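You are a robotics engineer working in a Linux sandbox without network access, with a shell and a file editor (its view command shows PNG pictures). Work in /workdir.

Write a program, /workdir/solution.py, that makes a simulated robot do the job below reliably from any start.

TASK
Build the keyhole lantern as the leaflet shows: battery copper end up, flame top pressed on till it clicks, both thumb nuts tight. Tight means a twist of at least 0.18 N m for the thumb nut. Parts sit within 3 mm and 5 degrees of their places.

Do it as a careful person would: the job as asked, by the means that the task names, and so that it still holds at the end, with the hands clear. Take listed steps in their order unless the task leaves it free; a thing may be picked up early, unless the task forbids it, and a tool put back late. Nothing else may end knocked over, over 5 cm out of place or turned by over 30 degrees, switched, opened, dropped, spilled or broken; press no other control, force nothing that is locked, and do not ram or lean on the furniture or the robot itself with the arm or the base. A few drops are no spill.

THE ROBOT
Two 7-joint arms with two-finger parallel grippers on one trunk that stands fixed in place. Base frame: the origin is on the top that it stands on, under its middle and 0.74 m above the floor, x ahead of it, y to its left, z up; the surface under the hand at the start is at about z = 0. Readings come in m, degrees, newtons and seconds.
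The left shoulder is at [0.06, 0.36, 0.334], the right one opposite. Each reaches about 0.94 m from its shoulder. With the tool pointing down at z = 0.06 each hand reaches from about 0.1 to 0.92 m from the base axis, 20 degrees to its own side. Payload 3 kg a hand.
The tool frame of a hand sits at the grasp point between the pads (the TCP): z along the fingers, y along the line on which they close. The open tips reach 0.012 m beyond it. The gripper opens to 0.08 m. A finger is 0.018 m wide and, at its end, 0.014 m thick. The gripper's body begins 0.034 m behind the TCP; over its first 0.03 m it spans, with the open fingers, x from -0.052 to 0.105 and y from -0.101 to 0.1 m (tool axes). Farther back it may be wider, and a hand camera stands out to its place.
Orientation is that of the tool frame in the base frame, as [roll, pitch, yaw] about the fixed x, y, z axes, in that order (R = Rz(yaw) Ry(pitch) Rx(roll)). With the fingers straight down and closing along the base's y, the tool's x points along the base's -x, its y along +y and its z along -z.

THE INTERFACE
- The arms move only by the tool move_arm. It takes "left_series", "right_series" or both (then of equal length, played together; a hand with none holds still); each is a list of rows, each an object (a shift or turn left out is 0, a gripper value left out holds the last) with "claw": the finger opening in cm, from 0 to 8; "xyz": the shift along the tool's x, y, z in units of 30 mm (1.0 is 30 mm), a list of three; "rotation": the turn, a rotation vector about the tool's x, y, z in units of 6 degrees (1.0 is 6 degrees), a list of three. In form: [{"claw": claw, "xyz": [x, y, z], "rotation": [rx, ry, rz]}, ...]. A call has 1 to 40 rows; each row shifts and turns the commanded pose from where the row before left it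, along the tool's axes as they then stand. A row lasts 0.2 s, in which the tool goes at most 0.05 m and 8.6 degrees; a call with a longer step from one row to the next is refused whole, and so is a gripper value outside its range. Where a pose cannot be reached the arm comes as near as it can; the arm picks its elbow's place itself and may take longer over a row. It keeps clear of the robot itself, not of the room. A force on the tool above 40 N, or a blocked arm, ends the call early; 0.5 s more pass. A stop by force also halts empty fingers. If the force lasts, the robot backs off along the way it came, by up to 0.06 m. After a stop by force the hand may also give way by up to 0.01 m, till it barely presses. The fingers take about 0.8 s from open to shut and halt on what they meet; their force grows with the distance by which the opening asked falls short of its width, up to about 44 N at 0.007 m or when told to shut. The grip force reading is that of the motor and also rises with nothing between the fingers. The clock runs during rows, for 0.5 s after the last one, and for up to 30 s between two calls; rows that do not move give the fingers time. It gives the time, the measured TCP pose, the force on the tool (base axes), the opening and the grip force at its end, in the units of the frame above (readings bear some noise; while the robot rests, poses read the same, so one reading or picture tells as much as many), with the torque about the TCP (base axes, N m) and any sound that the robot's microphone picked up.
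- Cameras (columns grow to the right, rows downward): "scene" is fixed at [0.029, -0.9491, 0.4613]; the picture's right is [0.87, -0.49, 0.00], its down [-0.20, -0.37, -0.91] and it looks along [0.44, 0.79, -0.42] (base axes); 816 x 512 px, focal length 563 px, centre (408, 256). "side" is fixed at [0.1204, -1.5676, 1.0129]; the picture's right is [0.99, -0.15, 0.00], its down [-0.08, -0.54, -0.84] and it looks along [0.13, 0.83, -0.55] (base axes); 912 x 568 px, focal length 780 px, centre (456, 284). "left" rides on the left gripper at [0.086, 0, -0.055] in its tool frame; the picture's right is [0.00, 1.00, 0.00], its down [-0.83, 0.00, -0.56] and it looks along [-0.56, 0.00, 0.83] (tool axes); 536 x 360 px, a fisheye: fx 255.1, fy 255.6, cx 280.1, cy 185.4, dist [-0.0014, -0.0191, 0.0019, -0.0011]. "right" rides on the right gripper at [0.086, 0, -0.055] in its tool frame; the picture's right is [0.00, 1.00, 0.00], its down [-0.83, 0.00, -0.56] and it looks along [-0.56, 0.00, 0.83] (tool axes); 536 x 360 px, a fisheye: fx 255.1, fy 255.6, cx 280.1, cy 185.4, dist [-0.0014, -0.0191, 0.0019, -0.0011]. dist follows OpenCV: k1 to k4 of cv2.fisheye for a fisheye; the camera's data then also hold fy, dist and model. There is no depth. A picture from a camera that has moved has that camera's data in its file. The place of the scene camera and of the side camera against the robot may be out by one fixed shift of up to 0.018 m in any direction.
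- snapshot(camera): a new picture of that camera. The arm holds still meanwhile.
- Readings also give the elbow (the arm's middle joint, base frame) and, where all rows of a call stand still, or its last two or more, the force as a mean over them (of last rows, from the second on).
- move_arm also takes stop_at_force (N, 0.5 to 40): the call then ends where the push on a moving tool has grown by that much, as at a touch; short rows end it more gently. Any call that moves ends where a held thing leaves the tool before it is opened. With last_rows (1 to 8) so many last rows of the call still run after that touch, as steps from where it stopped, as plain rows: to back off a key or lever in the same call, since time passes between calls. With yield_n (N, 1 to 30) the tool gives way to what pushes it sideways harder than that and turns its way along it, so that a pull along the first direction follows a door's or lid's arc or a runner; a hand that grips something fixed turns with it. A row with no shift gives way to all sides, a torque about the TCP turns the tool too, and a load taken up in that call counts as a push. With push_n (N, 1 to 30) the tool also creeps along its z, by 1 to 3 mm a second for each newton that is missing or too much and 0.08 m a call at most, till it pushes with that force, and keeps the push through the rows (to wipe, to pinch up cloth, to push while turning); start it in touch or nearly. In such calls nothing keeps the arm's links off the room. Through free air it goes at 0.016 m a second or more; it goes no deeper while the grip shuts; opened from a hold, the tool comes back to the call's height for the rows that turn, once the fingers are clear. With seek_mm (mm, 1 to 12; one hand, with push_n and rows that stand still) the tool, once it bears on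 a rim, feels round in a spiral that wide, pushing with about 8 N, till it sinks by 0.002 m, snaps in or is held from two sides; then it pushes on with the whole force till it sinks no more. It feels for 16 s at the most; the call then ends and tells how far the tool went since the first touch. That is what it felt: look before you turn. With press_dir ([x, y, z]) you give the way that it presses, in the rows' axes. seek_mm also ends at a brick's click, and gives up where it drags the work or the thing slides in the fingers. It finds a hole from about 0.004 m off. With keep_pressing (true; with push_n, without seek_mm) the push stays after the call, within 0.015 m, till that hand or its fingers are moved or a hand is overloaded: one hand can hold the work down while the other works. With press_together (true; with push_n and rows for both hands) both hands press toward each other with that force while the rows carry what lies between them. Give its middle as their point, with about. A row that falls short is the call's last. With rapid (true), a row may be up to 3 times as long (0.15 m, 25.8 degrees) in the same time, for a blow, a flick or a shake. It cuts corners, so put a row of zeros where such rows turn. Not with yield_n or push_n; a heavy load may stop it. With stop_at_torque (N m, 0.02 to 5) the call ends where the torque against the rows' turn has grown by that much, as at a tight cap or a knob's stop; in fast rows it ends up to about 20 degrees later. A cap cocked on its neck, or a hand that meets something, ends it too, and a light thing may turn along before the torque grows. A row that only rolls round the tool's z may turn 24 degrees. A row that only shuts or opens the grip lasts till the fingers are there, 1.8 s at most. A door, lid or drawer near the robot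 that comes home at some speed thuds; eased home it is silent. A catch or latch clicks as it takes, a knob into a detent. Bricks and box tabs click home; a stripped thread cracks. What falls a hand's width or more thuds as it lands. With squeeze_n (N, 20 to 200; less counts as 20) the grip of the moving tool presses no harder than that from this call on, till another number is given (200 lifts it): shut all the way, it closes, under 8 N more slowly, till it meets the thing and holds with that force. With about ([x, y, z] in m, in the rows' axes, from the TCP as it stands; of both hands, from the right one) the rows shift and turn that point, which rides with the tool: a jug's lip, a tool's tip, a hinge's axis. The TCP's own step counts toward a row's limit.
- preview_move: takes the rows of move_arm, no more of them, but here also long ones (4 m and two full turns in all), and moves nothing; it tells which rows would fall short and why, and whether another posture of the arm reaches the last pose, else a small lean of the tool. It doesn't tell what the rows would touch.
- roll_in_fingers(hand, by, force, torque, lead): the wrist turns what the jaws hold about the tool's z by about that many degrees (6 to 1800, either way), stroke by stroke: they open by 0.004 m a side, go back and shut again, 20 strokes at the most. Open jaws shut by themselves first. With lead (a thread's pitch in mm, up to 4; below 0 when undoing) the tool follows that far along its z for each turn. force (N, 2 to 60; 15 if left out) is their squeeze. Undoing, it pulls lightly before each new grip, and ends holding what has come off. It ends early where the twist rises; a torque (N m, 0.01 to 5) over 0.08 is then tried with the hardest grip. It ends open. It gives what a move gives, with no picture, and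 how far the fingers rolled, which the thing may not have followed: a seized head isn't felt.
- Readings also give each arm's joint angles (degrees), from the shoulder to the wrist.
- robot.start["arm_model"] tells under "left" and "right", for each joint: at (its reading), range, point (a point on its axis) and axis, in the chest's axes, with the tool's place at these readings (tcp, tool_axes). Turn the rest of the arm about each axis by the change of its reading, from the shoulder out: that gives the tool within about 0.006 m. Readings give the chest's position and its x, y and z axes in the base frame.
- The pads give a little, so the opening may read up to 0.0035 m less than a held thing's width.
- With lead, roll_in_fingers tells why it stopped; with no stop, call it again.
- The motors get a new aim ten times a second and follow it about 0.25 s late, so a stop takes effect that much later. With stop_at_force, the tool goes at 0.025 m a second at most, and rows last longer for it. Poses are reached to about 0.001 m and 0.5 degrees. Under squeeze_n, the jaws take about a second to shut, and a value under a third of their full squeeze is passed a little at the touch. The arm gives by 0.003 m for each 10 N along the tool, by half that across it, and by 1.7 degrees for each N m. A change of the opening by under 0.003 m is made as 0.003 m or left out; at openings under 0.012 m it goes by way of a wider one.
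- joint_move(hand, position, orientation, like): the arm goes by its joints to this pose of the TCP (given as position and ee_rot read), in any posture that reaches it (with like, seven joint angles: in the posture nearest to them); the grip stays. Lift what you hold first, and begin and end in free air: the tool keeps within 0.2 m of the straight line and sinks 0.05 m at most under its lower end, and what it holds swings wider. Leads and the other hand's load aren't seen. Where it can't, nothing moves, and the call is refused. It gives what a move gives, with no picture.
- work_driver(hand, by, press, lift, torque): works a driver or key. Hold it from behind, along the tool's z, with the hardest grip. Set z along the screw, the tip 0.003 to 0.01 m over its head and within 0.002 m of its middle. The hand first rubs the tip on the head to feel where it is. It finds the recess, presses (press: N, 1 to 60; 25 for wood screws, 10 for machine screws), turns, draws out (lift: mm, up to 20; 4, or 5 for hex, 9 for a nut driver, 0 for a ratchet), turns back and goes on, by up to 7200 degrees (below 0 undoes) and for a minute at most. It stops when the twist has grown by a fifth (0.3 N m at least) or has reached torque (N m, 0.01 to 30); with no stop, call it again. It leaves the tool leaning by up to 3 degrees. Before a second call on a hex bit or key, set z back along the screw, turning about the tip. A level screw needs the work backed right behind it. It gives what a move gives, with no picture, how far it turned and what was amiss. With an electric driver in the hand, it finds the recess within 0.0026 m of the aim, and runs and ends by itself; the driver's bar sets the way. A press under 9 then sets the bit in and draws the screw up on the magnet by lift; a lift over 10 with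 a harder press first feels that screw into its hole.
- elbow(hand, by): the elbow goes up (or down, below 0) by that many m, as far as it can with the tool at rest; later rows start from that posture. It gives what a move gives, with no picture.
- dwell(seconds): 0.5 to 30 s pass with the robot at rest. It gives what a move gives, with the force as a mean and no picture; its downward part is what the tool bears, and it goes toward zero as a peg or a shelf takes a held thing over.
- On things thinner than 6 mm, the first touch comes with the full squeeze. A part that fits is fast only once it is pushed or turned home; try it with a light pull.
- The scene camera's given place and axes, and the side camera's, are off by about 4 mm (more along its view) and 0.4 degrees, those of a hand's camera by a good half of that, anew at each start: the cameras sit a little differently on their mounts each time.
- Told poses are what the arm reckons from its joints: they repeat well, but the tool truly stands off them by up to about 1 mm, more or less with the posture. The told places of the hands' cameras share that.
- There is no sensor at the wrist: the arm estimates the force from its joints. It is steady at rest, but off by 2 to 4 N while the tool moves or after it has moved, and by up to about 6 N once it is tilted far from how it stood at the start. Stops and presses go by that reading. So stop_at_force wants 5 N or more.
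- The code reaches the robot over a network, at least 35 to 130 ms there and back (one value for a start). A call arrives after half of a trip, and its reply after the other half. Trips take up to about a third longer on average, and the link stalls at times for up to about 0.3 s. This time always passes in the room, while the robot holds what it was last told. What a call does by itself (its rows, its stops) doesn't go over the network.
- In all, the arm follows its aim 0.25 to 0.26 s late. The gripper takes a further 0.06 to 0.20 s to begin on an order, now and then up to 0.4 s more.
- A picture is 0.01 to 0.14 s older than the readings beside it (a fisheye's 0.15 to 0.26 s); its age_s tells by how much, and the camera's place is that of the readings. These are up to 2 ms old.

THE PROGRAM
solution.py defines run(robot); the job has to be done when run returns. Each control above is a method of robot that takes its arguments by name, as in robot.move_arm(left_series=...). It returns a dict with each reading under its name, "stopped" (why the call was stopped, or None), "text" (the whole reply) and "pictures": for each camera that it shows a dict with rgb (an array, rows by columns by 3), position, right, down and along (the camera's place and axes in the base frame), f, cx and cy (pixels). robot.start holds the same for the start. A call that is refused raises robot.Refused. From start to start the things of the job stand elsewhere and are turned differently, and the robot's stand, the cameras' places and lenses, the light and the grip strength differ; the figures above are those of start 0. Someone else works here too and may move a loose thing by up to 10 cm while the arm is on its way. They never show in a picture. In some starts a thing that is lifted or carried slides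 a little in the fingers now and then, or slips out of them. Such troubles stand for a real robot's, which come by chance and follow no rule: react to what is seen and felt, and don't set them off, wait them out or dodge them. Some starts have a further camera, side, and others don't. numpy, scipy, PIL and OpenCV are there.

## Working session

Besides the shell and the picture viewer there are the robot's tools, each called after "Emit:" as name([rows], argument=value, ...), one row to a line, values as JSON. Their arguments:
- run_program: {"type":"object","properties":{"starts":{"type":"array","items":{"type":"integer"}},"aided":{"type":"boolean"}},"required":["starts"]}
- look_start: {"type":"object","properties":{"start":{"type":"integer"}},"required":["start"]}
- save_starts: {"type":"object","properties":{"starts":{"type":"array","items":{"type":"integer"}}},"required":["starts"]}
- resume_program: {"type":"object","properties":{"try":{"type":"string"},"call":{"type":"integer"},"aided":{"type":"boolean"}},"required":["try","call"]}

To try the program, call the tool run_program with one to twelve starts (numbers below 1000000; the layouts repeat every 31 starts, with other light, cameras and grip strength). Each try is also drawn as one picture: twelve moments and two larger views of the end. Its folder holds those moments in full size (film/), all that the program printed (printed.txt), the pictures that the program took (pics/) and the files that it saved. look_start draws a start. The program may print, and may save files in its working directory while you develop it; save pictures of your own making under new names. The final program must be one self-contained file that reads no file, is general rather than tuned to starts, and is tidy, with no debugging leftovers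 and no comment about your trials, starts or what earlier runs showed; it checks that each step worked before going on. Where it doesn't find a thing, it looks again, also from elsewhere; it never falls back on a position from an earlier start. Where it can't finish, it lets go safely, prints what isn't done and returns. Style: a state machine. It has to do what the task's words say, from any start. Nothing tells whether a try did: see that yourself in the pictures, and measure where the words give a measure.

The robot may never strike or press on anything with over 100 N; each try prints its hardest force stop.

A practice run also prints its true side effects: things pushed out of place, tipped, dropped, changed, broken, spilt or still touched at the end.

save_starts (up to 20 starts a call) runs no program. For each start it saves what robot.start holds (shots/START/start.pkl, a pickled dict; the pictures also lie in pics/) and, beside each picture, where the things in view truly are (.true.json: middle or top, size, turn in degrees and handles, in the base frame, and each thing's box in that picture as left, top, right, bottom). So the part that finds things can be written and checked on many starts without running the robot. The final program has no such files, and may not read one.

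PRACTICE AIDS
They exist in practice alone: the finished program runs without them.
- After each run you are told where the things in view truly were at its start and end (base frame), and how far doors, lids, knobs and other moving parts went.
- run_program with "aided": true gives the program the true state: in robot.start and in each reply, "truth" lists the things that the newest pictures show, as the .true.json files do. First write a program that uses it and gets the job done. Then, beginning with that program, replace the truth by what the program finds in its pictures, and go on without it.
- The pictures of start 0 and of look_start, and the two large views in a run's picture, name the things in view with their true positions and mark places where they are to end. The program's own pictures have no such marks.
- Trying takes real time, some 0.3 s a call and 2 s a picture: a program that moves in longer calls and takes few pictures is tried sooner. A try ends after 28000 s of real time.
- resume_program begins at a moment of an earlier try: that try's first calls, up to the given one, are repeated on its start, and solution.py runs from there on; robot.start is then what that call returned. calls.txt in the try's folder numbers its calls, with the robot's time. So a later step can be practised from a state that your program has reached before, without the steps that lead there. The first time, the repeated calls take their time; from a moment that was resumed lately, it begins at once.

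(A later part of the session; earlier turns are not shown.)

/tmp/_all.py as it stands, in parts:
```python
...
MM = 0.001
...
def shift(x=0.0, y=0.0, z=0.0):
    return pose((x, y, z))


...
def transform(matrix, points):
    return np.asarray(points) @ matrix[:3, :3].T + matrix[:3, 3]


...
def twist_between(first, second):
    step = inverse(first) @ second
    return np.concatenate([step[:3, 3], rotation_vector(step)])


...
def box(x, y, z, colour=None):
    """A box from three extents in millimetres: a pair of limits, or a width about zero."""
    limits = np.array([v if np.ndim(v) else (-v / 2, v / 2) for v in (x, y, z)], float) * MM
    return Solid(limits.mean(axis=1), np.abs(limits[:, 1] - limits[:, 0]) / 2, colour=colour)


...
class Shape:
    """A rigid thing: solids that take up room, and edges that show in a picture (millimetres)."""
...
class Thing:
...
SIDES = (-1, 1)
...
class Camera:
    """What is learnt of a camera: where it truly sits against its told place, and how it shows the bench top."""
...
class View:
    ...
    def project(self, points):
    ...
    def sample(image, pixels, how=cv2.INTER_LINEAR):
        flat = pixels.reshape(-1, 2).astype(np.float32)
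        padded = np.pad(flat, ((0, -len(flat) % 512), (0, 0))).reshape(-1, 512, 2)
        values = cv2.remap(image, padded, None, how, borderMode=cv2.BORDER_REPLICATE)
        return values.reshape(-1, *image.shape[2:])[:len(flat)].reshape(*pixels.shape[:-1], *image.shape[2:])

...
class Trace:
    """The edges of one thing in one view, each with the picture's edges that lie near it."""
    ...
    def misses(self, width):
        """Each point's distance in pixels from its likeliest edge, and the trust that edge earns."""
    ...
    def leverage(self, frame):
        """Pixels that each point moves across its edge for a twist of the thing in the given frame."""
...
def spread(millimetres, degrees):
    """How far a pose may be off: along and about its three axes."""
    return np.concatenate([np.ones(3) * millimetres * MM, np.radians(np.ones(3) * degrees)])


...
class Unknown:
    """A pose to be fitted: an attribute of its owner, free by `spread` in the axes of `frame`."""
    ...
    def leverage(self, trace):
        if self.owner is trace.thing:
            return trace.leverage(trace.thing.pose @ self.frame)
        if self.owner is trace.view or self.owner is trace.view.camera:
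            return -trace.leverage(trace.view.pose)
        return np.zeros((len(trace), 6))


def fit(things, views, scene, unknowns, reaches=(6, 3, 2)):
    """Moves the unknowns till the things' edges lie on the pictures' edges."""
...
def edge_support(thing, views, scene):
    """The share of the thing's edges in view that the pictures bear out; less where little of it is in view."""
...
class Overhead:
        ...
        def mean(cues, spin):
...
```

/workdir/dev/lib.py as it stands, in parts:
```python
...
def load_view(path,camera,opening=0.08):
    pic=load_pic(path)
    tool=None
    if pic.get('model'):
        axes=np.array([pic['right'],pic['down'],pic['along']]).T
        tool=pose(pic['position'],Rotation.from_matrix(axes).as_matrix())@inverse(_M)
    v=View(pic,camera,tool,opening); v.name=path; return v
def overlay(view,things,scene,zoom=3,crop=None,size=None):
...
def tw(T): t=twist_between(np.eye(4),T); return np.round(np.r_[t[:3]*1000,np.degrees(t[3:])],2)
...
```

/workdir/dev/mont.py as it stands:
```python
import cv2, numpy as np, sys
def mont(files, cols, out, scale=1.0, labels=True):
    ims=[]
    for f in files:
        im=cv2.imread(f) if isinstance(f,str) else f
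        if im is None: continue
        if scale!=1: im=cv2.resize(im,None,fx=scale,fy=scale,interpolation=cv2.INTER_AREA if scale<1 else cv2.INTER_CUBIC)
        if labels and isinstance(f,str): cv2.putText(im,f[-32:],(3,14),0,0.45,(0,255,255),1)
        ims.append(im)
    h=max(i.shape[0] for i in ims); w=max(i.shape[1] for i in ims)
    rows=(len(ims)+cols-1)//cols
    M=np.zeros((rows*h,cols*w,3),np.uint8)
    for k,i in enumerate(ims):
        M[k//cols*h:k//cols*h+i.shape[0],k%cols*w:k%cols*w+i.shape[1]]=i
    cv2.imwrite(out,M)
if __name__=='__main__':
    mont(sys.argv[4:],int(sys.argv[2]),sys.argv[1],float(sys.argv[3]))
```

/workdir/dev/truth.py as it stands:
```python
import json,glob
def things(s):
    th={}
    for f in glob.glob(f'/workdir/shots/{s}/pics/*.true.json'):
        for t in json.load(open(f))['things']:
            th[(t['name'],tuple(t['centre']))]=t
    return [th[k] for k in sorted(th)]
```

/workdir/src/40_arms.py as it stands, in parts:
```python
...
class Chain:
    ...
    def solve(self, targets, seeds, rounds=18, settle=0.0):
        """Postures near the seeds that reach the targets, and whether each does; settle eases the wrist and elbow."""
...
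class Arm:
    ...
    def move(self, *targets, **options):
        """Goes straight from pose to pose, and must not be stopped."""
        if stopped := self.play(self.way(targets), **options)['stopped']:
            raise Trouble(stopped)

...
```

```bash
cd /workdir && cat src/70_builder.py dev/dbg.py dev/lib.py
```

```text
# ---------------------------------------------------------------- the job

LENS = shift(0.0856, 0.0, -0.0546)
LOOKOUTS = ((0.27, 0.50, 20, -30), (0.20, 0.52, 70, -25), (0.40, 0.28, -50, -30), (0.20, 0.14, -20, -30), (0.42, 0.04, -110, -30))
NO_LOAD = np.zeros((0, 3))
BRINK = 3 * MM      # how far above its fit a part gets its last look


class State(Enum):
    WITHDRAW = auto()
    SURVEY = auto()
    CHOOSE = auto()
    APPROACH = auto()
    GRASP = auto()
    CARRY = auto()
    ALIGN = auto()
    INSERT = auto()
    PRESS = auto()
    SCREW = auto()
    RELEASE = auto()
    CHECK = auto()
    RECOVER = auto()
    FINISH = auto()
    END = auto()


class Builder:
    """The state machine: each state is the method of its name, and returns the next state."""

    def __init__(self, robot):
        self.link = Link(robot)
        self.arms = [Arm(self.link, side) for side in ('left', 'right')]
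        self.world = World()
        self.planner = Planner(self.world, self.arms)
        self.steps = leaflet_steps()
        self.plan = None
        self.views = []
        self.offset = np.eye(4)
        self.tries = Counter()

    def run(self):
        state = State.WITHDRAW
        while state is not State.END:
            dbg(state.name, self.plan.part.kind.name if self.plan else '')
            try:
                state = getattr(self, state.name.lower())()
            except Trouble as trouble:
                dbg('TROUBLE', trouble)
                print(f'{state.name.lower()}: {trouble}')
                state = State.END

    # ------------------------------------------------------------ moving about

    def room(self, arm):
        other = next(other for other in self.arms if other is not arm)
        return Room(self.world, arm, other, other.joints)

    def travel(self, arm, target, posture, load=NO_LOAD):
        legs = self.room(arm).route(arm.joints, posture, np.vstack([hand_shape(round(arm.opening, 2)).hull, load]))
        for leg in legs[:-1]:
            arm.swing(arm.chain.tools(leg)[0], leg)
        arm.swing(target, posture)

    def arrive(self, arm, visit, load=NO_LOAD):
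        """Goes to the visit's gate, and tells whether the arm can go on from there."""
        try:
            self.travel(arm, visit.gate, visit.posture, load)
            if arm.can_play(visit.stages[1:]):
                return True
        except Refusal as refusal:
            dbg('   refused', refusal)
        dbg('   barred')
        arm.barred.append(visit.tool)
        return False

    def park(self, arms):
        for arm in arms:
            if distance(arm.tool, arm.berth) > 0.01:
                self.travel(arm, arm.berth, arm.berth_posture)

    # ------------------------------------------------------------ looking

    def withdraw(self):
        """Draws both hands up and away from the wall, which they may start close to."""
        for arm in self.arms:
            inward = (arm.chain.shoulder - arm.aim[:3, 3])[:2]
            back = unit(inward) * np.clip(np.linalg.norm(inward) - 0.36, 0.0, 0.3)
            arm.move(shift(*back / 3, 0.38 - arm.aim[2, 3]) @ arm.aim, shift(*back, 0.42 - arm.aim[2, 3]) @ arm.aim)
        return State.SURVEY

    def survey(self):
        views = []
        for arm in self.arms:
            self.park(other for other in self.arms if other is not arm)
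            tools = np.array([shift(x, y * arm.outward, 0.41) @ hand_down(yaw * arm.outward, pitch) @ inverse(LENS)
                              for x, y, yaw, pitch in LOOKOUTS])
            postures, reached = arm.chain.postures(tools)
            usable = reached & (self.room(arm).wide_gaps(postures, tools, hand_shape(OPEN).hull) > 0.03)
            dbg('lookouts', usable)
            own = []
            for tool, posture in zip(tools[usable], postures[usable]):
                self.travel(arm, tool, posture)
                own.append(arm.look())
            arm.camera.balance(own)
            views += own
        self.world.take_stock(views)
        dbg('stock', [(thing.kind.name, show(thing.pose)) for thing in self.world.things[1:]])
        dbg('mounts', [tw(arm.camera.mount) for arm in self.arms])
        return State.CHOOSE

    # ------------------------------------------------------------ taking a part up

    def choose(self):
        step = next((step for step in self.steps if step not in self.world.built), None)
        if step is None:
            return State.FINISH
        self.plan = self.planner.next_plan(step)
        if self.plan is None:
            raise Trouble(f'no way to bring the {step.name}')
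        dbg('plan', self.plan.goal.name, self.plan.arm.side, show(self.plan.pick.tool), round(self.plan.cost, 1))
        return State.APPROACH

    def approach(self):
        plan, arm, part = self.plan, self.plan.arm, self.plan.part
        part.pose = plan.pick.tool @ plan.grip
        self.park(other for other in self.arms if other is not arm)
        if not self.arrive(arm, plan.pick):
            return State.CHOOSE
        arm.move(plan.pick.knee, raised(plan.pick.tool, 0.05), opening=open_for(part.kind, 6))
        self.views = [arm.look()]
        self.locate(part)
        return State.GRASP

    def locate(self, part):
        before = part.pose
        fit([part], self.views, self.world.things, [resting(part, spread((3, 3, 0.7), (0.05, 0.05, 2)))], (8, 4, 2))
        score = merit(part, self.views[-1:], self.world.things)
        dbg('   located', tw(inverse(before) @ part.pose), round(score, 2), truth_of(part))
        if score < 0.25:
            raise Trouble(f'the {part.kind.name} is not where it was')

    def grasp(self):
        plan, arm, part = self.plan, self.plan.arm, self.plan.part
        arm.settle(raised(part.pose @ inverse(plan.grip), 0.05))
        if arm.lower(0.05, 12):
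            raise Trouble(f'the hand met something on its way to the {part.kind.name}')
        self.views.append(arm.look())
        self.locate(part)
        arm.settle(part.pose @ inverse(plan.grip))
        arm.grip(0)
        dbg('   width', arm.opening, arm.reading('finger_force'), arm.reading('ft_force'))
        if abs(arm.opening - part.kind.width * MM + 1.0 * MM) > 2.5 * MM:
            raise Trouble(f'the fingers did not close on the {part.kind.name}')
        miss = twist_between(np.eye(4), inverse(arm.tool) @ part.pose @ inverse(plan.grip))
        plan.grip = nudged(np.eye(4), miss * [1, 0, 1, 0, 1, 0]) @ plan.grip
        self.world.loose.remove(part)
        dbg('   gripped', np.round(miss * [1000, 1000, 1000, 57, 57, 57], 2), probe(self))
        arm.move(plan.pick.knee, plan.pick.gate)
        return State.CARRY

    # ------------------------------------------------------------ bringing it to its seat

    def carry(self):
        plan, arm = self.plan, self.plan.arm
        plan.place = placing(self.room(arm), plan.part.kind, plan.grip, plan.seat, plan.goal)
        dbg('   place', show(plan.place.tool), round(plan.place.cost, 1))
        if plan.place.cost > Planner.LIMIT:
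            raise Trouble(f'no way to put the {plan.part.kind.name} down')
        if not self.arrive(arm, plan.place, transform(plan.grip, plan.part.kind.shape.hull)):
            return State.CARRY
        self.offset = np.eye(4)
        return State.ALIGN

    def tool_at(self, height):
        """The tool pose that holds the part this high above its seat."""
        plan = self.plan
        seat = self.world.seat(plan.goal) if plan.goal in self.steps else plan.seat
        twin = min(plan.part.kind.twins(seat), key=lambda twin: angle_between(twin, plan.place.tool @ plan.grip))
        return inverse(self.offset) @ raised(twin, height) @ inverse(plan.grip)

    def sight(self):
        """Measures how the part lies in the fingers and where the hand stands against the lantern."""
        plan, arm, part, world = self.plan, self.plan.arm, self.plan.part, self.world
        view = arm.look()
        part.pose = arm.tool @ plan.grip
        scene = [*world.things, part]
        held = Unknown(part, 'pose', spread((1.5, 0.4, 1.0), (0.2, 1.0, 0.3)), inverse(plan.grip))
        fit([part], [view], scene, [held], (8, 4, 2))
        plan.grip = inverse(arm.tool) @ part.pose
        dbg('   held', np.round(held.twist * [1000, 1000, 1000, 57, 57, 57], 2), round(merit(part, [view], scene), 2), truth_of(part))
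        if plan.goal in self.steps:
            self.register(view, scene, [world.built[guide] for guide in plan.goal.guides])

    def register(self, view, scene, loose):
        unknowns = [Unknown(view, 'drift', spread(1.0, 0.1)), *(resting(thing, spread((0.4, 0.4, 0.2), (0.2, 0.2, 0.5))) for thing in loose)]
        told = view.pose
        fit(self.world.lantern, [view], scene, unknowns, (4, 3, 2))
        self.offset = view.pose @ inverse(told)
        dbg('   drift', np.round((self.offset @ view.tool - view.tool)[:3, 3] * 1000, 2), tw(view.drift)[3:], [np.round(u.twist * [1000, 1000, 1000, 57, 57, 57], 1) for u in unknowns[1:]])

    def align(self):
        plan, arm, goal = self.plan, self.plan.arm, self.plan.goal
        depth = goal.depth * MM
        arm.move(plan.place.knee, self.tool_at(depth + goal.hover * MM) @ shift(-goal.aside * MM))
        self.sight()
        arm.settle(self.tool_at(depth + goal.hover * MM))
        if arm.lower(goal.hover * MM - BRINK, 10):
            raise Trouble(f'the {plan.part.kind.name} met something above its seat')
        if not goal.aside:
            self.sight()
        arm.settle(self.tool_at(depth + BRINK))
        dbg('   aligned', tw(inverse(self.tool_at(depth + BRINK)) @ arm.tool))
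        return State.INSERT

    def height_left(self):
        return self.plan.arm.tool[2, 3] - self.tool_at(0.0)[2, 3]

    def insert(self):
        plan, arm, goal = self.plan, self.plan.arm, self.plan.goal
        met = arm.lower(self.height_left() - goal.short * MM + (0 if goal.short else 2 * MM), 8, 2 * MM if goal.depth < 30 else 4 * MM)
        dbg('   inserted', met, round(self.height_left() * 1000, 1), arm.reading('ft_force'), tw(inverse(self.tool_at(0.0)) @ arm.tool), probe(self))
        if goal.kind is FLAME and goal in self.steps:
            return State.PRESS
        if goal.twist:
            return State.SCREW
        if self.height_left() > (goal.short + 2.5) * MM:
            raise Trouble(f'the {goal.name} does not go in')
        return State.RELEASE

    def press(self):
        arm = self.plan.arm
        reply = arm.play([arm.aim] * 10, push_n=28, press_dir=(arm.aim[:3, :3].T @ -UP).tolist())
        dbg('   pressed', round(self.height_left() * 1000, 1), arm.reading('ft_force'), {k: v for k, v in reply.items() if not k.startswith(('left', 'right', 'pictures', 'truth', 'text'))})
        arm.aim = arm.tool
        return State.RELEASE

    def screw(self):
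        raise Trouble('not yet')

    def release(self):
        plan, arm = self.plan, self.plan.arm
        plan.part.pose = self.offset @ self.tool_at(0.0) @ plan.grip
        arm.grip(open_for(plan.part.kind, 4))
        arm.move(raised(arm.aim, 0.04))
        return State.CHECK

    def check(self):
        plan, arm, part, world = self.plan, self.plan.arm, self.plan.part, self.world
        view, seat = arm.look(), part.pose
        if plan.goal in self.steps:
            self.register(view, [*world.things, part], [])
            world.built[plan.goal] = part
        else:
            world.loose.append(part)
        fit([part], [view], world.things, [resting(part, spread((1, 1, 1), (0.5, 0.5, 1)))], (6, 3, 2))
        dbg('   checked', tw(inverse(seat) @ part.pose), round(merit(part, [view], world.things), 2), truth_of(part))
        arm.move(raised(arm.aim, max(plan.place.knee[2, 3] - arm.aim[2, 3], 0)), raised(plan.place.gate, max(CRUISE + 0.02 - plan.place.gate[2, 3], 0.02)))
        return State.CHOOSE

    def finish(self):
        self.park(self.arms)
        return State.END


def run(robot):
    Builder(robot).run()


import time as _time
_LOG = {'file': None, 'link': None, 'calls': 0, 't0': _time.time()}
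def show(T): return f"({T[0,3]*1000:.1f},{T[1,3]*1000:.1f},{T[2,3]*1000:.1f}) yaw {heading(T[:3,0]):.1f} lean {lean(T):.1f}"
def tw(T): t = twist_between(np.eye(4), T); return np.round(np.r_[t[:3] * 1000, np.degrees(t[3:])], 2)
np.set_printoptions(suppress=True, linewidth=200)
def dbg(*a):
    if _LOG['file'] is None: _LOG['file'] = open('log.txt', 'w')
    print(f"[{_LOG['calls']} {_LOG['link'].readings['time_s'] if _LOG['link'] else 0:.0f}s]", *a, file=_LOG['file'], flush=True)
_call = Link.call
def _counted(self, control, **kw):
    _LOG['link'] = self; _LOG['calls'] += 1
    reply = _call(self, control, **kw)
    if reply.get('stopped'): dbg('   stopped:', reply['stopped'][:110])
    extra = [l for l in reply['text'].split('\n') if control != 'snapshot' and not l.startswith(('time_s', 'left_', 'right_', 'chest', 'stop', 'left joints', 'right joints', 'every row'))]
    if extra and control != 'preview_move': dbg('   said:', control, ' | '.join(extra)[:400])
    if reply.get('truth') and control == 'snapshot': _LOG['truth'] = reply['truth']
    return reply
Link.call = _counted

def truth_of(part):
    T = _LOG.get('truth')
    if not T: return ''
    T = T['things'] if isinstance(T, dict) and 'things' in T else T
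    try:
        c = transform(part.pose, part.shape.bounds.centre)
        ts = [t for t in T if part.kind.name.split()[-1] in t['name']]
        t = min(ts, key=lambda t: np.linalg.norm(np.array(t['centre']) - c))
        return f"TRUE-est {np.round((np.array(t['centre']) - c) * 1000, 1)} yaw {t['yaw'] - heading(part.pose[:3, 0]):.1f} tilt {t['tilt']} z {t['foot_top_z']}"
    except Exception as e:
        return f'(no truth {type(e).__name__})'
def probe(b):
    view = b.plan.arm.look()
    part = Thing(b.plan.part.shape, b.plan.arm.tool @ b.plan.grip, b.plan.part.kind)
    t = truth_of(part)
    held = Unknown(part, 'pose', spread((1.5, 0.4, 1.0), (0.2, 1.0, 0.3)), inverse(b.plan.grip))
    fit([part], [view], b.world.things, [held], (8, 4, 2))
    return f"probe {np.round(held.twist * [1000, 1000, 1000, 57, 57, 57], 2)} {merit(part, [view], b.world.things):.2f} {t}"
import glob, json, re, sys, os, time
_src=''.join(open(f).read() for f in sorted(glob.glob('/workdir/src/*.py')))
open('/tmp/_all.py','w').write(_src)
exec(compile(_src,'/tmp/_all.py','exec'))
sys.path.insert(0,'/workdir/dev')
VERBOSE=[True]
def dbg(*a):
    if VERBOSE[0]: print(*a)
from mont import mont
from truth import things as true_things
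_M=pose((0.0856,0,-0.0546),Rotation.from_matrix(np.array([[0,1,0],[-0.8266,0,-0.5628],[-0.5628,0,0.8266]]).T).as_matrix())
def load_pic(path):
    pic=json.load(open(path.replace('.png','.json'))); pic['rgb']=cv2.imread(path)[:,:,::-1].copy(); return pic
def load_view(path,camera,opening=0.08):
    pic=load_pic(path)
    tool=None
    if pic.get('model'):
        axes=np.array([pic['right'],pic['down'],pic['along']]).T
        tool=pose(pic['position'],Rotation.from_matrix(axes).as_matrix())@inverse(_M)
    v=View(pic,camera,tool,opening); v.name=path; return v
def overlay(view,things,scene,zoom=3,crop=None,size=None):
    im=view.rgb[:,:,::-1].astype(np.uint8)
    trs=[t for th in things if len(t:=Trace(th,view,scene,2))]
    x0,y0,x1,y1=0,0,im.shape[1],im.shape[0]
    if crop is not None:
        P=view.project(np.vstack([th.points() for th in things]))
        x0,y0=np.clip(P.min(0)-crop,0,[x1-10,y1-10]).astype(int); x1,y1=np.clip(P.max(0)+crop,[x0+10,y0+10],[x1,y1]).astype(int)
    if size: zoom=size/max(x1-x0,y1-y0)
    im=cv2.resize(im[y0:y1,x0:x1],None,fx=zoom,fy=zoom,interpolation=cv2.INTER_CUBIC)
    for t in trs:
        m,w=t.misses(1.0)
        for p,mm,ww in zip(t.pixels,m,w):
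            q=((p-[x0,y0]+0.5)*zoom-0.5)
            cv2.circle(im,(int(q[0]*16),int(q[1]*16)),16,(255,255,0) if ww>0.3 and abs(mm)<0.8 else (255,0,255),-1,cv2.LINE_AA,4)
    return im
def fit_dims(things,builder,dims,free,views,scene,unknowns,rounds=(4,3,2,2,2),sigma=2.0):
    dims=dict(dims); d0=dict(dims)
    stiff=np.concatenate([u.spread for u in unknowns]+[np.full(len(free),sigma)])**-2.
    for reach in rounds:
        sh=builder(**dims)
        for t in things: t.shape=sh
        trs=[t for th in things for v in views if len(t:=Trace(th,v,scene,reach))]
        alt=[builder(**{**dims,k:dims[k]+1e-4}) for k in free]
        L=[]
        for t in trs:
            eye=transform(inverse(t.thing.pose),t.view.pose[:3,3]); g=t.leverage(t.thing.pose)[:,:3]
            o=sh.outline(eye)
            cols=[(((a.outline(eye)-o)[t.shown,:3]*g).sum(1)/1e-4 if len(a.outline(eye))==len(o) else 0*g[:,0]) for a in alt]
            L.append(np.hstack([u.leverage(t) for u in unknowns]+[np.array(cols).T.reshape(len(t),-1)]))
        L=np.vstack(L); width=reach*0.5
        m,tr=np.hstack([t.misses(width) for t in trs]); step=np.zeros(L.shape[1])
        tw=np.concatenate([u.twist for u in unknowns]+[[dims[k]-d0[k] for k in free]])
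        for _ in range(5):
            w=tr/(1+((m-L@step)/(0.6*width))**2)**2
            H=L.T@(L*w[:,None])+np.diag(stiff); step=np.linalg.solve(H,L.T@(w*m)-stiff*tw)
        for i,u in enumerate(unknowns): u.move(step[6*i:6*i+6])
        for k,s in zip(free,step[6*len(unknowns):]): dims[k]+=s
    sd=np.sqrt(np.diag(np.linalg.inv(H)))[6*len(unknowns):]
    sh=builder(**dims)
    for t in things: t.shape=sh
    print({k:f'{dims[k]:.2f}+-{s:.2f}' for k,s in zip(free,sd)})
    return dims
def show(T): return f"({T[0,3]*1000:.1f},{T[1,3]*1000:.1f},{T[2,3]*1000:.1f}) yaw {heading(T[:3,0]):.2f} lean {lean(T):.2f}"
def tw(T): t=twist_between(np.eye(4),T); return np.round(np.r_[t[:3]*1000,np.degrees(t[3:])],2)
np.set_printoptions(suppress=True,linewidth=200)
```

```bash
cd /workdir && grep -v 'search\|rack (\|route\|stock\|lookouts\|fixtures' runs/011_start3/log.txt | grep -v '\] [A-Z][A-Z]* ' | grep -v 'refused\|barred' | cut -c1-260 | tail -62; ls runs/011_start3; ls runs/011_start3/pics | head -100 | tr '\n' ' '
```

```text
[235 319s]    checked [-0.41 -0.06 -0.38  0.06 -0.07 -0.  ] 0.76 TRUE-est [ 0.3 -0.3  0.3] yaw -23.5 tilt 0 z [0.026, 0.077]
[236 321s] plan clear spot right (251.2,178.9,52.1) yaw -103.8 lean 180.0 0.9
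[245 338s]    located [ 0.08 -0.27 -0.51 -0.   -0.   -0.14] 0.89 TRUE-est [0.5 0.1 0.9] yaw -0.1 tilt 0 z [0.0, 0.054]
[252 345s]    located [ 0.    0.06 -0.52 -0.    0.01  0.02] 0.8 TRUE-est [0.6 0.1 1.4] yaw -0.1 tilt 0 z [0.0, 0.054]
[257 350s]    width 0.0215 22.1 [-0.8  1.8 -0.9]
[259 351s]    gripped [ 0.51 -0.25 -0.21 -0.1  -0.2   0.09] probe [-0.15  0.81 -0.07  0.07  0.24 -0.15] 0.67 TRUE-est [-0.2 -0.1  1.5] yaw -0.2 tilt 1 z [0.0, 0.054]
[260 353s]    place (520.5,-380.0,51.8) yaw 180.0 lean 179.8 0.2
[266 362s]    held [-0.08  0.58 -0.17  0.04  0.29 -0.14] 0.67 TRUE-est [-0.  -0.6  1.5] yaw -0.2 tilt 1 z [0.023, 0.078]
[273 367s]    held [-0.43  0.26  0.    0.08  0.11 -0.05] 0.73 TRUE-est [-0.3 -0.8  1.2] yaw -0.3 tilt 1 z [0.004, 0.059]
[277 371s]    aligned [-0.2  -0.16  0.02 -0.08 -0.1  -0.  ]
[280 373s]    inserted False -0.9 [-0.1  0.8  3.4] [-0.4  -0.16  0.92 -0.08  0.    0.  ] probe [ 0.03 -0.15  0.3   0.07  0.34 -0.02] 0.77 TRUE-est [-0.4 -1.   1.4] yaw -0.0 tilt 0 z [0.0, 0.054]
[284 376s]    checked [-0.02 -0.68 -0.74  0.02  0.16 -0.16] 0.87 TRUE-est [-0.1 -0.3  1.2] yaw 0.2 tilt 0 z [0.0, 0.054]
[285 378s] plan flame top left (472.2,42.1,15.6) yaw 165.0 lean 180.0 1.2
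[293 392s]    located [-0.04  0.45 -0.75  0.    0.   -0.  ] 0.72 TRUE-est [-0.3 -0.5  2.2] yaw 79.0 tilt 0 z [0.0, 0.04]
[300 399s]    located [ 0.36  0.07 -0.55  0.   -0.   -0.  ] 0.65 TRUE-est [-0.7 -0.5  2.7] yaw 79.0 tilt 0 z [0.0, 0.04]
[301 400s]    said: move_arm the left forearm leant on something, up to 12 N
[302 400s]    said: move_arm the left forearm leant on something, up to 15 N
[303 401s]    said: move_arm the left forearm leant on something, up to 20 N
[304 402s]    said: move_arm the left forearm leant on something, up to 20 N
[305 404s]    said: move_arm the left forearm leant on something, up to 19 N
[305 404s]    width 0.0354 22.0 [ 1.   0.3 -0.1]
[306 405s]    said: dwell the left forearm leant on something, up to 11 N
[307 405s]    gripped [-0.78 -1.03 -0.81 -0.1  -0.4   0.31] probe [-0.97  0.4   0.24 -0.   -0.27 -0.  ] 0.42 TRUE-est [0.1 0.4 2.8] yaw 78.7 tilt 0 z [0.0, 0.04]
[308 407s]    said: move_arm the left forearm leant on something, up to 11 N
[308 407s]    place (340.5,135.6,79.1) yaw 121.5 lean 179.6 0.6
[313 412s]    held [-0.86  0.4  -0.01  0.01 -0.09 -0.  ] 0.36 TRUE-est [-0.3  0.5  3.1] yaw 78.8 tilt 0 z [0.1, 0.14]
[313 412s]    drift [-0.37 -0.54 -0.41] [ 0.02 -0.01 -0.02] [array([-0.1,  0.5, -0.1, -0.1, -0. ,  0. ])]
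[320 418s]    held [-0.43  0.21  0.01  0.01 -0.18 -0.  ] 0.41 TRUE-est [-0.7  1.2  3.3] yaw 78.8 tilt 0 z [0.082, 0.122]
[320 418s]    drift [-0.49 -0.35 -0.69] [ 0.01 -0.01 -0.01] [array([-0. ,  0.1, -0. , -0. , -0. ,  0. ])]
[324 421s]    aligned [-0.21 -0.1   0.05  0.02 -0.26  0.24]
[327 425s]    inserted False -1.6 [ 1.7 -0.1  0.3] [-0.48 -0.26  1.55  0.02 -0.26  0.24] probe [ 0.54  0.07 -0.02  0.01 -0.16 -0.  ] 0.55 TRUE-est [-1.2  1.4  3. ] yaw 78.8 tilt 0 z [0.065, 0.105]
[328 427s]    said: move_arm heard: snap
[328 427s]    pressed -4.1 [ 0.5  1.6 28.6] {'stopped': None, 'time_s': 427.4, 'chest position': [-0.0002, 0.0001, 0.3341], 'chest axes': [[1.0, 0.0, 0.0003], [0.0, 1.0, 0.0001], [-0.0003, -0.0001, 1.0]], 'heard': 'snap'}
[332 431s]    drift [-0.74 -0.6  -0.78] [0.04 0.02 0.04] []
[332 431s]    checked [-0.12  0.2  -1.16 -0.06 -0.11 -0.  ] 0.57 TRUE-est [0.1 0.1 2.3] yaw 78.5 tilt 0 z [0.064, 0.104]
[333 433s] plan amber tube left (122.9,-244.6,93.0) yaw 90.0 lean 150.0 8.0
[338 440s]    located [ 0.14  0.75  0.11 -0.01  0.01 -0.01] 0.77 TRUE-est [-0.7 -0.2 -0.2] yaw 116.0 tilt 0 z [0.0, 0.098]
[345 447s]    located [-0.19 -0.    0.15 -0.01  0.   -0.01] 0.74 TRUE-est [-0.7 -0.4 -0.3] yaw 116.0 tilt 0 z [0.0, 0.098]
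[349 451s]    width 0.051 22.4 [ 0.1  2.2 -0.2]
[351 452s]    gripped [-0.16  0.13 -0.06  0.03  0.1  -0.01] probe [-0.29  0.47 -0.25 -0.02 -0.32  0.02] 0.74 TRUE-est [ 0.4 -0.4 -0.3] yaw 116.0 tilt 0 z [0.0, 0.098]
[352 455s]    place (341.0,135.0,119.6) yaw 61.5 lean 149.9 3.8
[357 461s]    held [-0.07  0.54  0.02  0.02 -0.56 -0.03] 0.76 TRUE-est [-0.9  1.1 -0.5] yaw 115.5 tilt 0 z [0.118, 0.216]
[357 461s]    drift [-0.03  0.66  0.16] [0.   0.08 0.07] [array([-0. ,  0.2,  0. , -0. ,  0. ,  0. ])]
[364 469s]    held [ 0.09  0.28 -0.34  0.04 -0.11 -0.05] 0.67 TRUE-est [-1.   1.1 -0.3] yaw 115.5 tilt 1 z [0.035, 0.134]
[364 469s]    drift [ 0.1   0.48 -1.01] [0.   0.02 0.04] [array([ 0.3,  0.1, -0. , -0. ,  0. ,  0. ])]
[368 472s]    aligned [ 0.46 -0.11  0.61  0.1  -0.16 -0.27]
[371 475s]    inserted False 0.9 [0.9 2.2 5.6] [-0.79  0.27 -0.64 -0.05 -0.26 -0.19] probe [ 0.11  0.18  0.07  0.06  0.18 -0.07] 0.66 TRUE-est [-1.  -0.1 -0.8] yaw 115.4 tilt 0 z [0.028, 0.126]
[375 479s]    drift [ 0.12  0.52 -0.73] [-0.01  0.02  0.04] []
[375 479s]    checked [ 0.39  0.26  0.78 -0.07  0.1  -0.  ] 0.8 TRUE-est [-0.2  0.4  0.4] yaw 115.5 tilt 0 z [0.028, 0.126]
[376 481s] plan post 1 left (481.7,418.7,152.8) yaw 160.3 lean 180.0 0.5
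[381 488s]    located [-0.17  0.29 -0.13 -0.   -0.01  0.75] 0.35 TRUE-est [-0.1 -0.8  0.3] yaw -0.0 tilt 0 z [0.012, 0.156]
[388 494s]    located [-0.19  0.67 -0.06 -0.   -0.   -0.56] 0.46 TRUE-est [-0.8 -0.7  0.3] yaw 0.5 tilt 0 z [0.012, 0.156]
[393 499s]    width 0.0237 22.4 [1.3 0.9 1.1]
[395 500s]    gripped [ 0.06 -0.19  0.05 -0.3   0.1   0.21] probe [-0.59  0.77  0.02  0.04  0.61  0.02] 0.46 TRUE-est [-0.7  0.4  0.3] yaw 0.2 tilt 0 z [0.012, 0.156]
[396 502s]    place (375.3,78.5,147.9) yaw -13.5 lean 179.9 0.1
[401 509s]    held [-0.61  0.7   0.13  0.02  0.55  0.03] 0.59 TRUE-est [0.9 1.1 0.7] yaw -0.3 tilt 0 z [0.044, 0.188]
[401 509s]    drift [ 1.19  0.3  -0.38] [0.01 0.05 0.07] []
[408 515s]    held [ 0.03  0.16 -0.26 -0.    0.33  0.02] 0.58 TRUE-est [ 0.5  0.9 -0.1] yaw -0.4 tilt 1 z [0.025, 0.17]
[408 515s]    drift [ 1.14  0.24 -0.61] [0.   0.06 0.08] []
[412 518s]    aligned [-0.07  0.01  0.48 -0.08 -0.21 -0.46]
[413 520s]    stopped: stopped in row 5 (left hand): the force on the tool changed by as much as was asked; the commanded pose now li
[415 521s]    inserted True 13.9 [0.9 0.7 0.7] [  0.24   0.19 -13.93  -0.08  -0.11  -0.36] probe [ 0.06  0.05  0.33  0.07 -0.15 -0.01] 0.59 TRUE-est [0.3 1.5 0.6] yaw 0.2 tilt 1 z [0.022, 0.166]
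calls.txt
film
film.png
log.txt
pics
printed.txt
solution.py
000_left.json 000_left.png 000_right.json 000_right.png 000_scene.json 000_scene.png 000_side.json 000_side.png 008_left.json 008_left.png 012_left.json 012_left.png 018_left.json 018_left.png 022_left.json 022_left.png 025_left.json 025_left.png 032_right.json 032_right.png 035_right.json 035_right.png 041_right.json 041_right.png 045_right.json 045_right.png 048_right.json 048_right.png 060_left.json 060_left.png 068_left.json 068_left.png 076_left.json 076_left.png 083_left.json 083_left.png 091_left.json 091_left.png 099_left.json 099_left.png 103_left.json 103_left.png 123_right.json 123_right.png 130_right.json 130_right.png 138_right.json 138_right.png 145_right.json 145_right.png 152_right.json 152_right.png 160_right.json 160_right.png 164_right.json 164_right.png 171_right.json 171_right.png 178_right.json 178_right.png 186_right.json 186_right.png 192_right.json 192_right.png 200_right.json 200_right.png 207_right.json 207_right.png 212_right.json 212_right.png 225_left.json 225_left.png 233_left.json 233_left.png 240_left.json 240_left.png 247_left.json 247_left.png 254_left.json 254_left.png 262_left.json 262_left.png 266_left.json 266_left.png 277_right.json 277_right.png 284_right.json 284_right.png 291_right.json 291_right.png 299_right.json 299_right.png 306_right.json 306_right.png 314_right.json 314_right.png 318_right.json 318_right.png 328_left.json 328_left.png 
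```

View /workdir/start0/pics/000_scene.png

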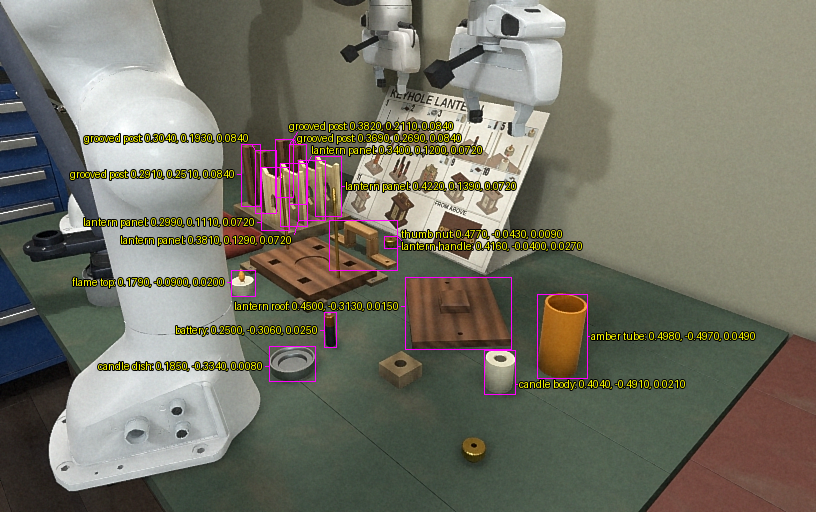

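```bash
cd /workdir && cat > /tmp/f.py <<'E'
import cv2,numpy as np
fs=['runs/011_start3/pics/008_left.png','runs/011_start3/pics/035_right.png','shots/15/pics/000_right.png','shots/29/pics/000_left.png']
import glob
ims=[cv2.imread(f) for f in fs]
print([i.shape for i in ims])
out=np.vstack([np.hstack(ims[:2]),np.hstack(ims[2:])])
cv2.imwrite('/tmp/o.png',cv2.resize(out,None,fx=1.4,fy=1.4,interpolation=cv2.INTER_CUBIC))
E
python3 /tmp/f.py
```

```text
[(360, 536, 3), (360, 536, 3), (360, 536, 3), (360, 536, 3)]
```

View /tmp/o.png

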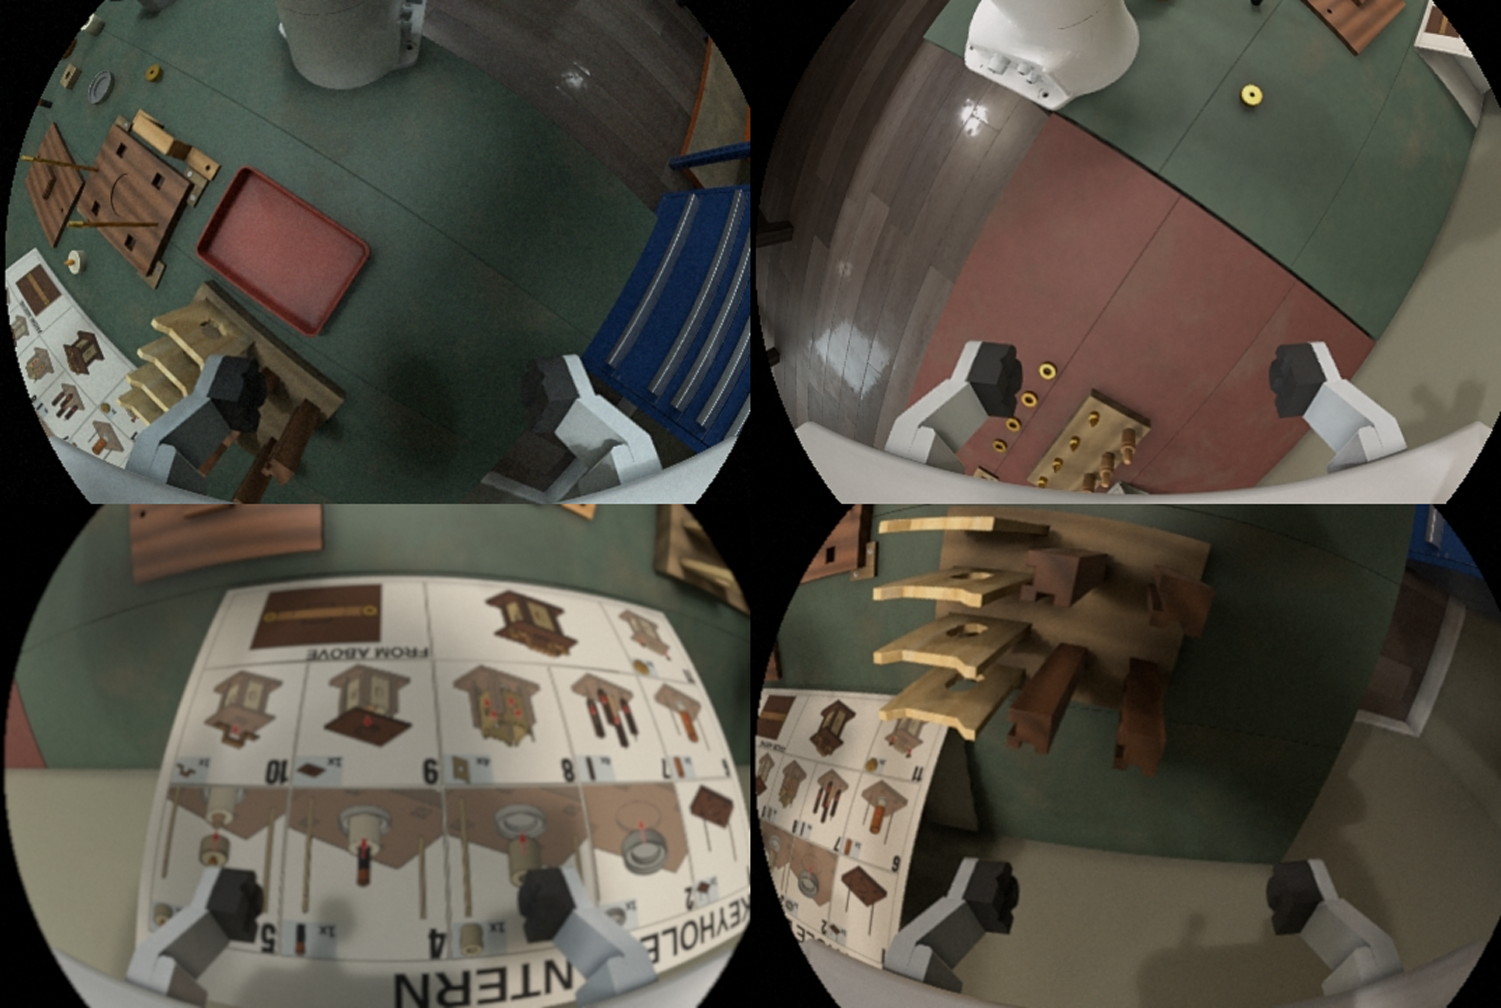

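```bash
cd /workdir && cat > /tmp/f.py <<'E'
exec(open('/workdir/dev/lib.py').read())
# rectify the finger onto the plane x=9.5 in the tool frame, mean over the five survey views
rows=[]
for s,side in ((3,'right'),(6,'left')):
    fs=sorted(glob.glob(f'runs/007_start{s}/pics/*_{side}.png'))[1:]
    cam=Camera()
    vs=[load_view(f,cam) for f in fs]
    ys=np.arange(-75,75,0.1); zs=np.arange(20,-40,-0.1)
    P=np.stack(np.meshgrid([9.5],ys,zs,indexing='ij'),-1)[0].transpose(1,0,2)*MM
    ims=[v.sample(v.rgb,v.project(transform(v.tool,P)),cv2.INTER_CUBIC) for v in vs]
    im=np.clip(np.median(ims,0)[:,:,::-1]*1.2,0,255).astype(np.uint8).copy()
    for y in range(-70,75,10): cv2.line(im,(int((y+75)*10),0),(int((y+75)*10),600),(0,255,255),1); cv2.putText(im,str(y),(int((y+75)*10)+2,12),0,0.45,(0,255,255))
    for z in range(-30,20,10): cv2.line(im,(0,int((20-z)*10)),(1500,int((20-z)*10)),(0,255,255),1); cv2.putText(im,str(z),(752,int((20-z)*10)-2),0,0.45,(0,255,255))
    rows.append(im)
cv2.imwrite('/tmp/o.png',np.vstack(rows))
E
python3 /tmp/f.py
```

```text
(no output)
```

View /tmp/o.png

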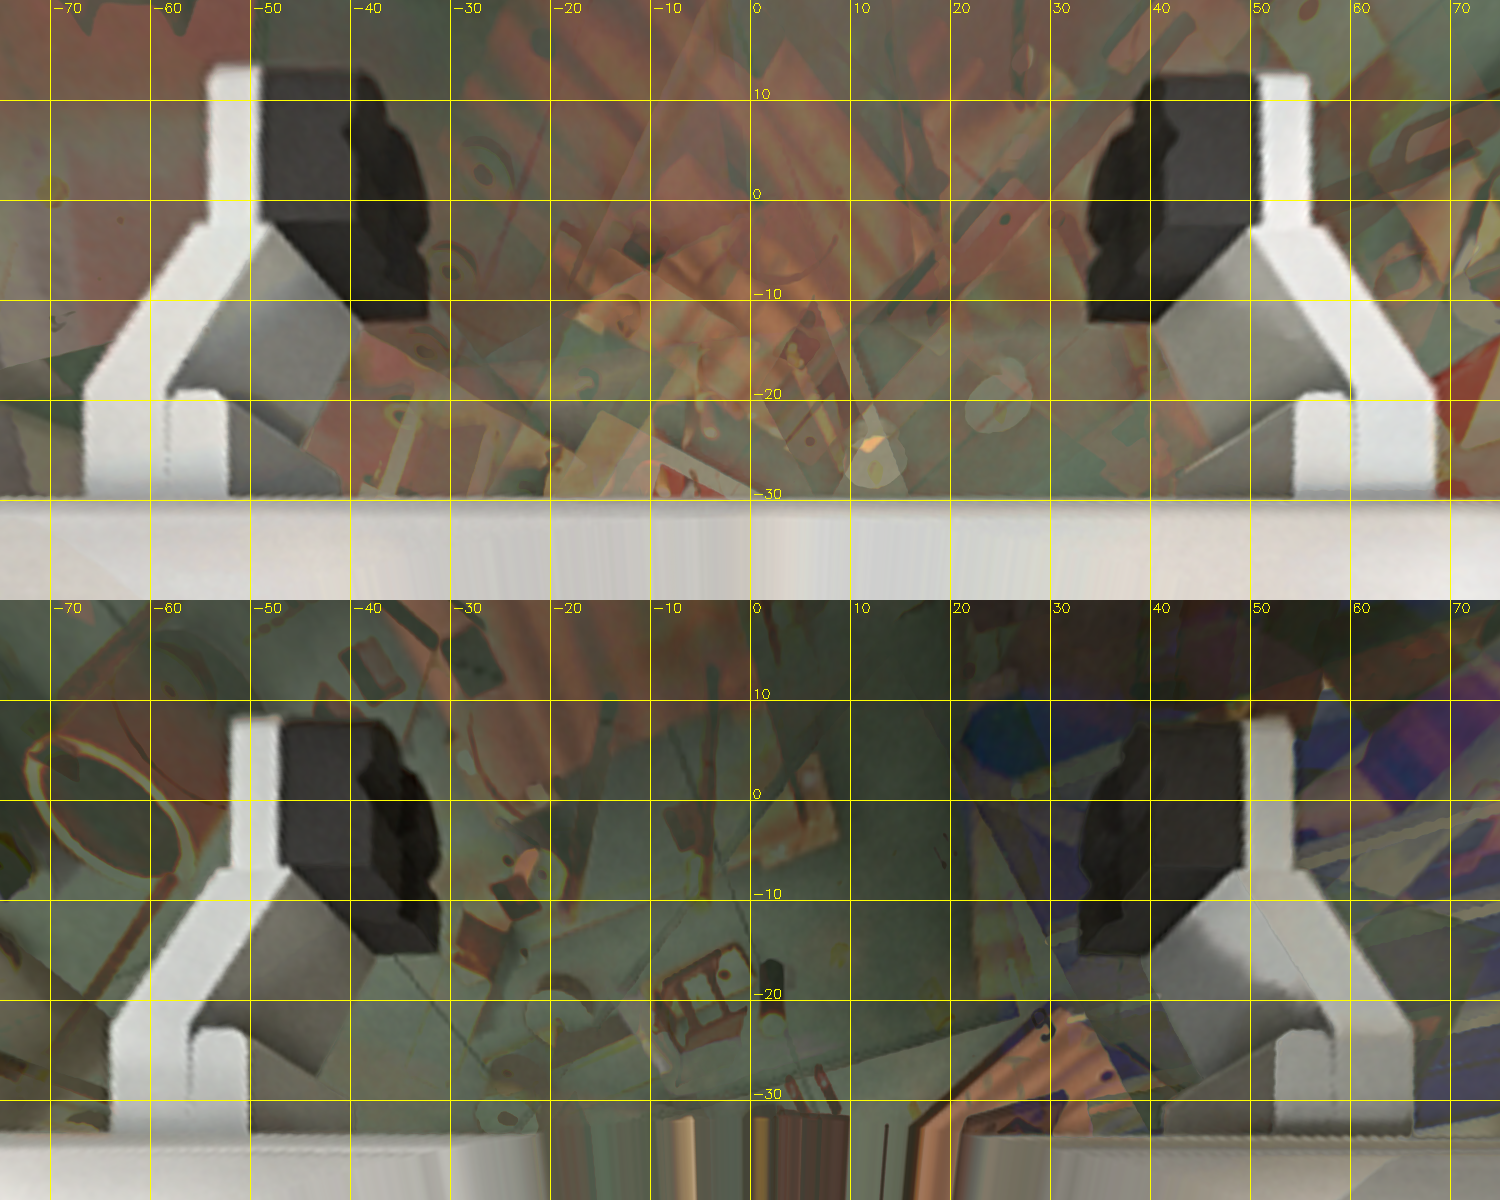

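```bash
cd /workdir && cat > dev/t_finger.py <<'E'
exec(open('/workdir/dev/lib.py').read())
def fingers(pad=8.9,out=14.0,tip=11.0,neck=-5.0,y1=15.5,y2=25.0,z2=-21.0,palm=-35.0,inner=40.0):
    sh=Shape(box(1,1,(-40,-39)))
    for s in SIDES:
        def path(x,*pts): sh.path([(x,s*(inner+y),z) for y,z in pts])
        path(9,(1,tip),(pad,tip)); path(9,(pad,-3),(pad,10)); path(9,(pad,tip),(out,tip)); path(9,(out,-3),(out,10))
        path(10.5,(y1,-6),(y2,z2)); path(10.5,(y2,-22),(y2,-30))
    sh.path([(20,-45,palm),(20,45,palm)])
    return sh
views=[]
for s in range(31):
    for side in ('left','right'):
        v=load_view(f'shots/{s}/pics/000_{side}.png',Camera()); v.hand=None; views.append(v)
dims=dict(pad=8.9,out=14.0,tip=11.0,y1=15.5,y2=25.0,z2=-21.0,palm=-35.0)
def mounts(dims):
    out=[]
    for v in views:
        th=Thing(fingers(**dims),v.tool); best=None
        for init in ([v.camera.mount] if hasattr(v,'done') else [shift(x*MM,y*MM,0) for x in (-2,0,2) for y in (-2,0,2)]):
            v.camera.mount=np.eye(4); u=Unknown(v.camera,'mount',spread((1.3,1.3,2),0.2)); u.move(twist_between(np.eye(4),init))
            fit([th],[v],[],[u],(3,2) if hasattr(v,'done') else (8,4,2))
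            sc=edge_support(th,[v],[])
            if best is None or sc>best[0]: best=(sc,v.camera.mount.copy())
        v.camera.mount=best[1]; v.done=1; out.append([best[0],*tw(best[1])])
    return np.array(out)
free=['pad','out','tip','y1','y2','z2','palm']
for it in range(6):
    M=mounts(dims); good=M[:,0]>0.45
    print('score',np.round(np.percentile(M[:,0],[0,10,50,100]),2),'mean',M[good,1:].mean(0).round(2),'sd',M[good,1:].std(0).round(2),good.sum())
    # Schur complement over the cameras
    S=np.zeros((len(free),)*2); b=np.zeros(len(free)); sh=fingers(**dims); alt=[fingers(**{**dims,k:dims[k]+1e-4}) for k in free]
    for v,g in zip(views,good):
        if not g: continue
        th=Thing(sh,v.tool); t=Trace(th,v,[],2); m,tr=t.misses(1.0); w=tr/(1+(m/0.6)**2)**2*4
        A=-t.leverage(v.pose); G=t.leverage(th.pose)[:,:3]
        B=np.array([((a.edges-sh.edges)[t.shown,:3]*G).sum(1)/1e-4 for a in alt]).T
        K=np.diag(spread((1.3,1.3,2),0.2)**-2); x=twist_between(np.eye(4),v.camera.mount)
        Haa=A.T@(A*w[:,None])+K; Hab=A.T@(B*w[:,None]); ba=A.T@(w*m)-K@x
        S+=B.T@(B*w[:,None])-Hab.T@np.linalg.solve(Haa,Hab); b+=B.T@(w*m)-Hab.T@np.linalg.solve(Haa,ba)
    step=np.linalg.solve(S,b)
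    for k,s_ in zip(free,step): dims[k]+=s_
    print({k:round(float(v),2) for k,v in dims.items()},np.sqrt(np.diag(np.linalg.inv(S))).round(2))
ims=[overlay(v,[Thing(fingers(**dims),v.tool)],[],zoom=2)[400:] for v in [views[i] for i in np.argsort(M[:,0])[[0,5,30]]]]
cv2.imwrite('/tmp/o.png',np.vstack(ims))
E
time python3 dev/t_finger.py
```

```text
score [0.39 0.57 0.7  0.83] mean [-0.05 -0.81  1.25  0.03  0.    0.02] sd [1.21 1.17 2.28 0.04 0.06 0.06] 59
{'pad': 9.0, 'out': 13.97, 'tip': 9.42, 'y1': 13.9, 'y2': 24.92, 'z2': -22.44, 'palm': -36.42} [0.13 0.14 0.24 0.23 0.18 0.23 0.22]
score [0.4  0.59 0.76 0.9 ] mean [-0.   -0.1   0.45 -0.    0.01  0.02] sd [1.22 1.15 2.16 0.04 0.06 0.06] 61
{'pad': 9.1, 'out': 14.03, 'tip': 9.15, 'y1': 13.67, 'y2': 24.99, 'z2': -22.74, 'palm': -36.79} [0.13 0.14 0.24 0.23 0.17 0.22 0.22]
score [0.43 0.6  0.77 0.9 ] mean [-0.01  0.05  0.04  0.    0.01  0.02] sd [1.22 1.16 2.22 0.04 0.06 0.06] 61
{'pad': 9.1, 'out': 14.02, 'tip': 9.2, 'y1': 13.64, 'y2': 24.97, 'z2': -22.69, 'palm': -36.75} [0.13 0.14 0.24 0.23 0.17 0.22 0.22]
score [0.48 0.6  0.77 0.9 ] mean [0.04 0.02 0.04 0.01 0.01 0.02] sd [1.27 1.19 2.23 0.04 0.06 0.06] 62
{'pad': 9.07, 'out': 13.98, 'tip': 9.18, 'y1': 13.59, 'y2': 24.93, 'z2': -22.69, 'palm': -36.72} [0.13 0.14 0.23 0.23 0.17 0.22 0.22]
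score [0.49 0.61 0.77 0.9 ] mean [0.04 0.06 0.05 0.01 0.01 0.02] sd [1.27 1.2  2.25 0.04 0.06 0.06] 62
{'pad': 9.07, 'out': 13.97, 'tip': 9.19, 'y1': 13.58, 'y2': 24.92, 'z2': -22.69, 'palm': -36.66} [0.13 0.14 0.23 0.23 0.17 0.22 0.22]
score [0.49 0.63 0.77 0.9 ] mean [0.04 0.07 0.06 0.01 0.01 0.02] sd [1.27 1.19 2.27 0.04 0.07 0.06] 62
{'pad': 9.06, 'out': 13.97, 'tip': 9.19, 'y1': 13.57, 'y2': 24.92, 'z2': -22.69, 'palm': -36.59} [0.13 0.14 0.23 0.23 0.17 0.22 0.22]
real	0m14.459s
user	0m13.684s
sys	0m0.709s
```

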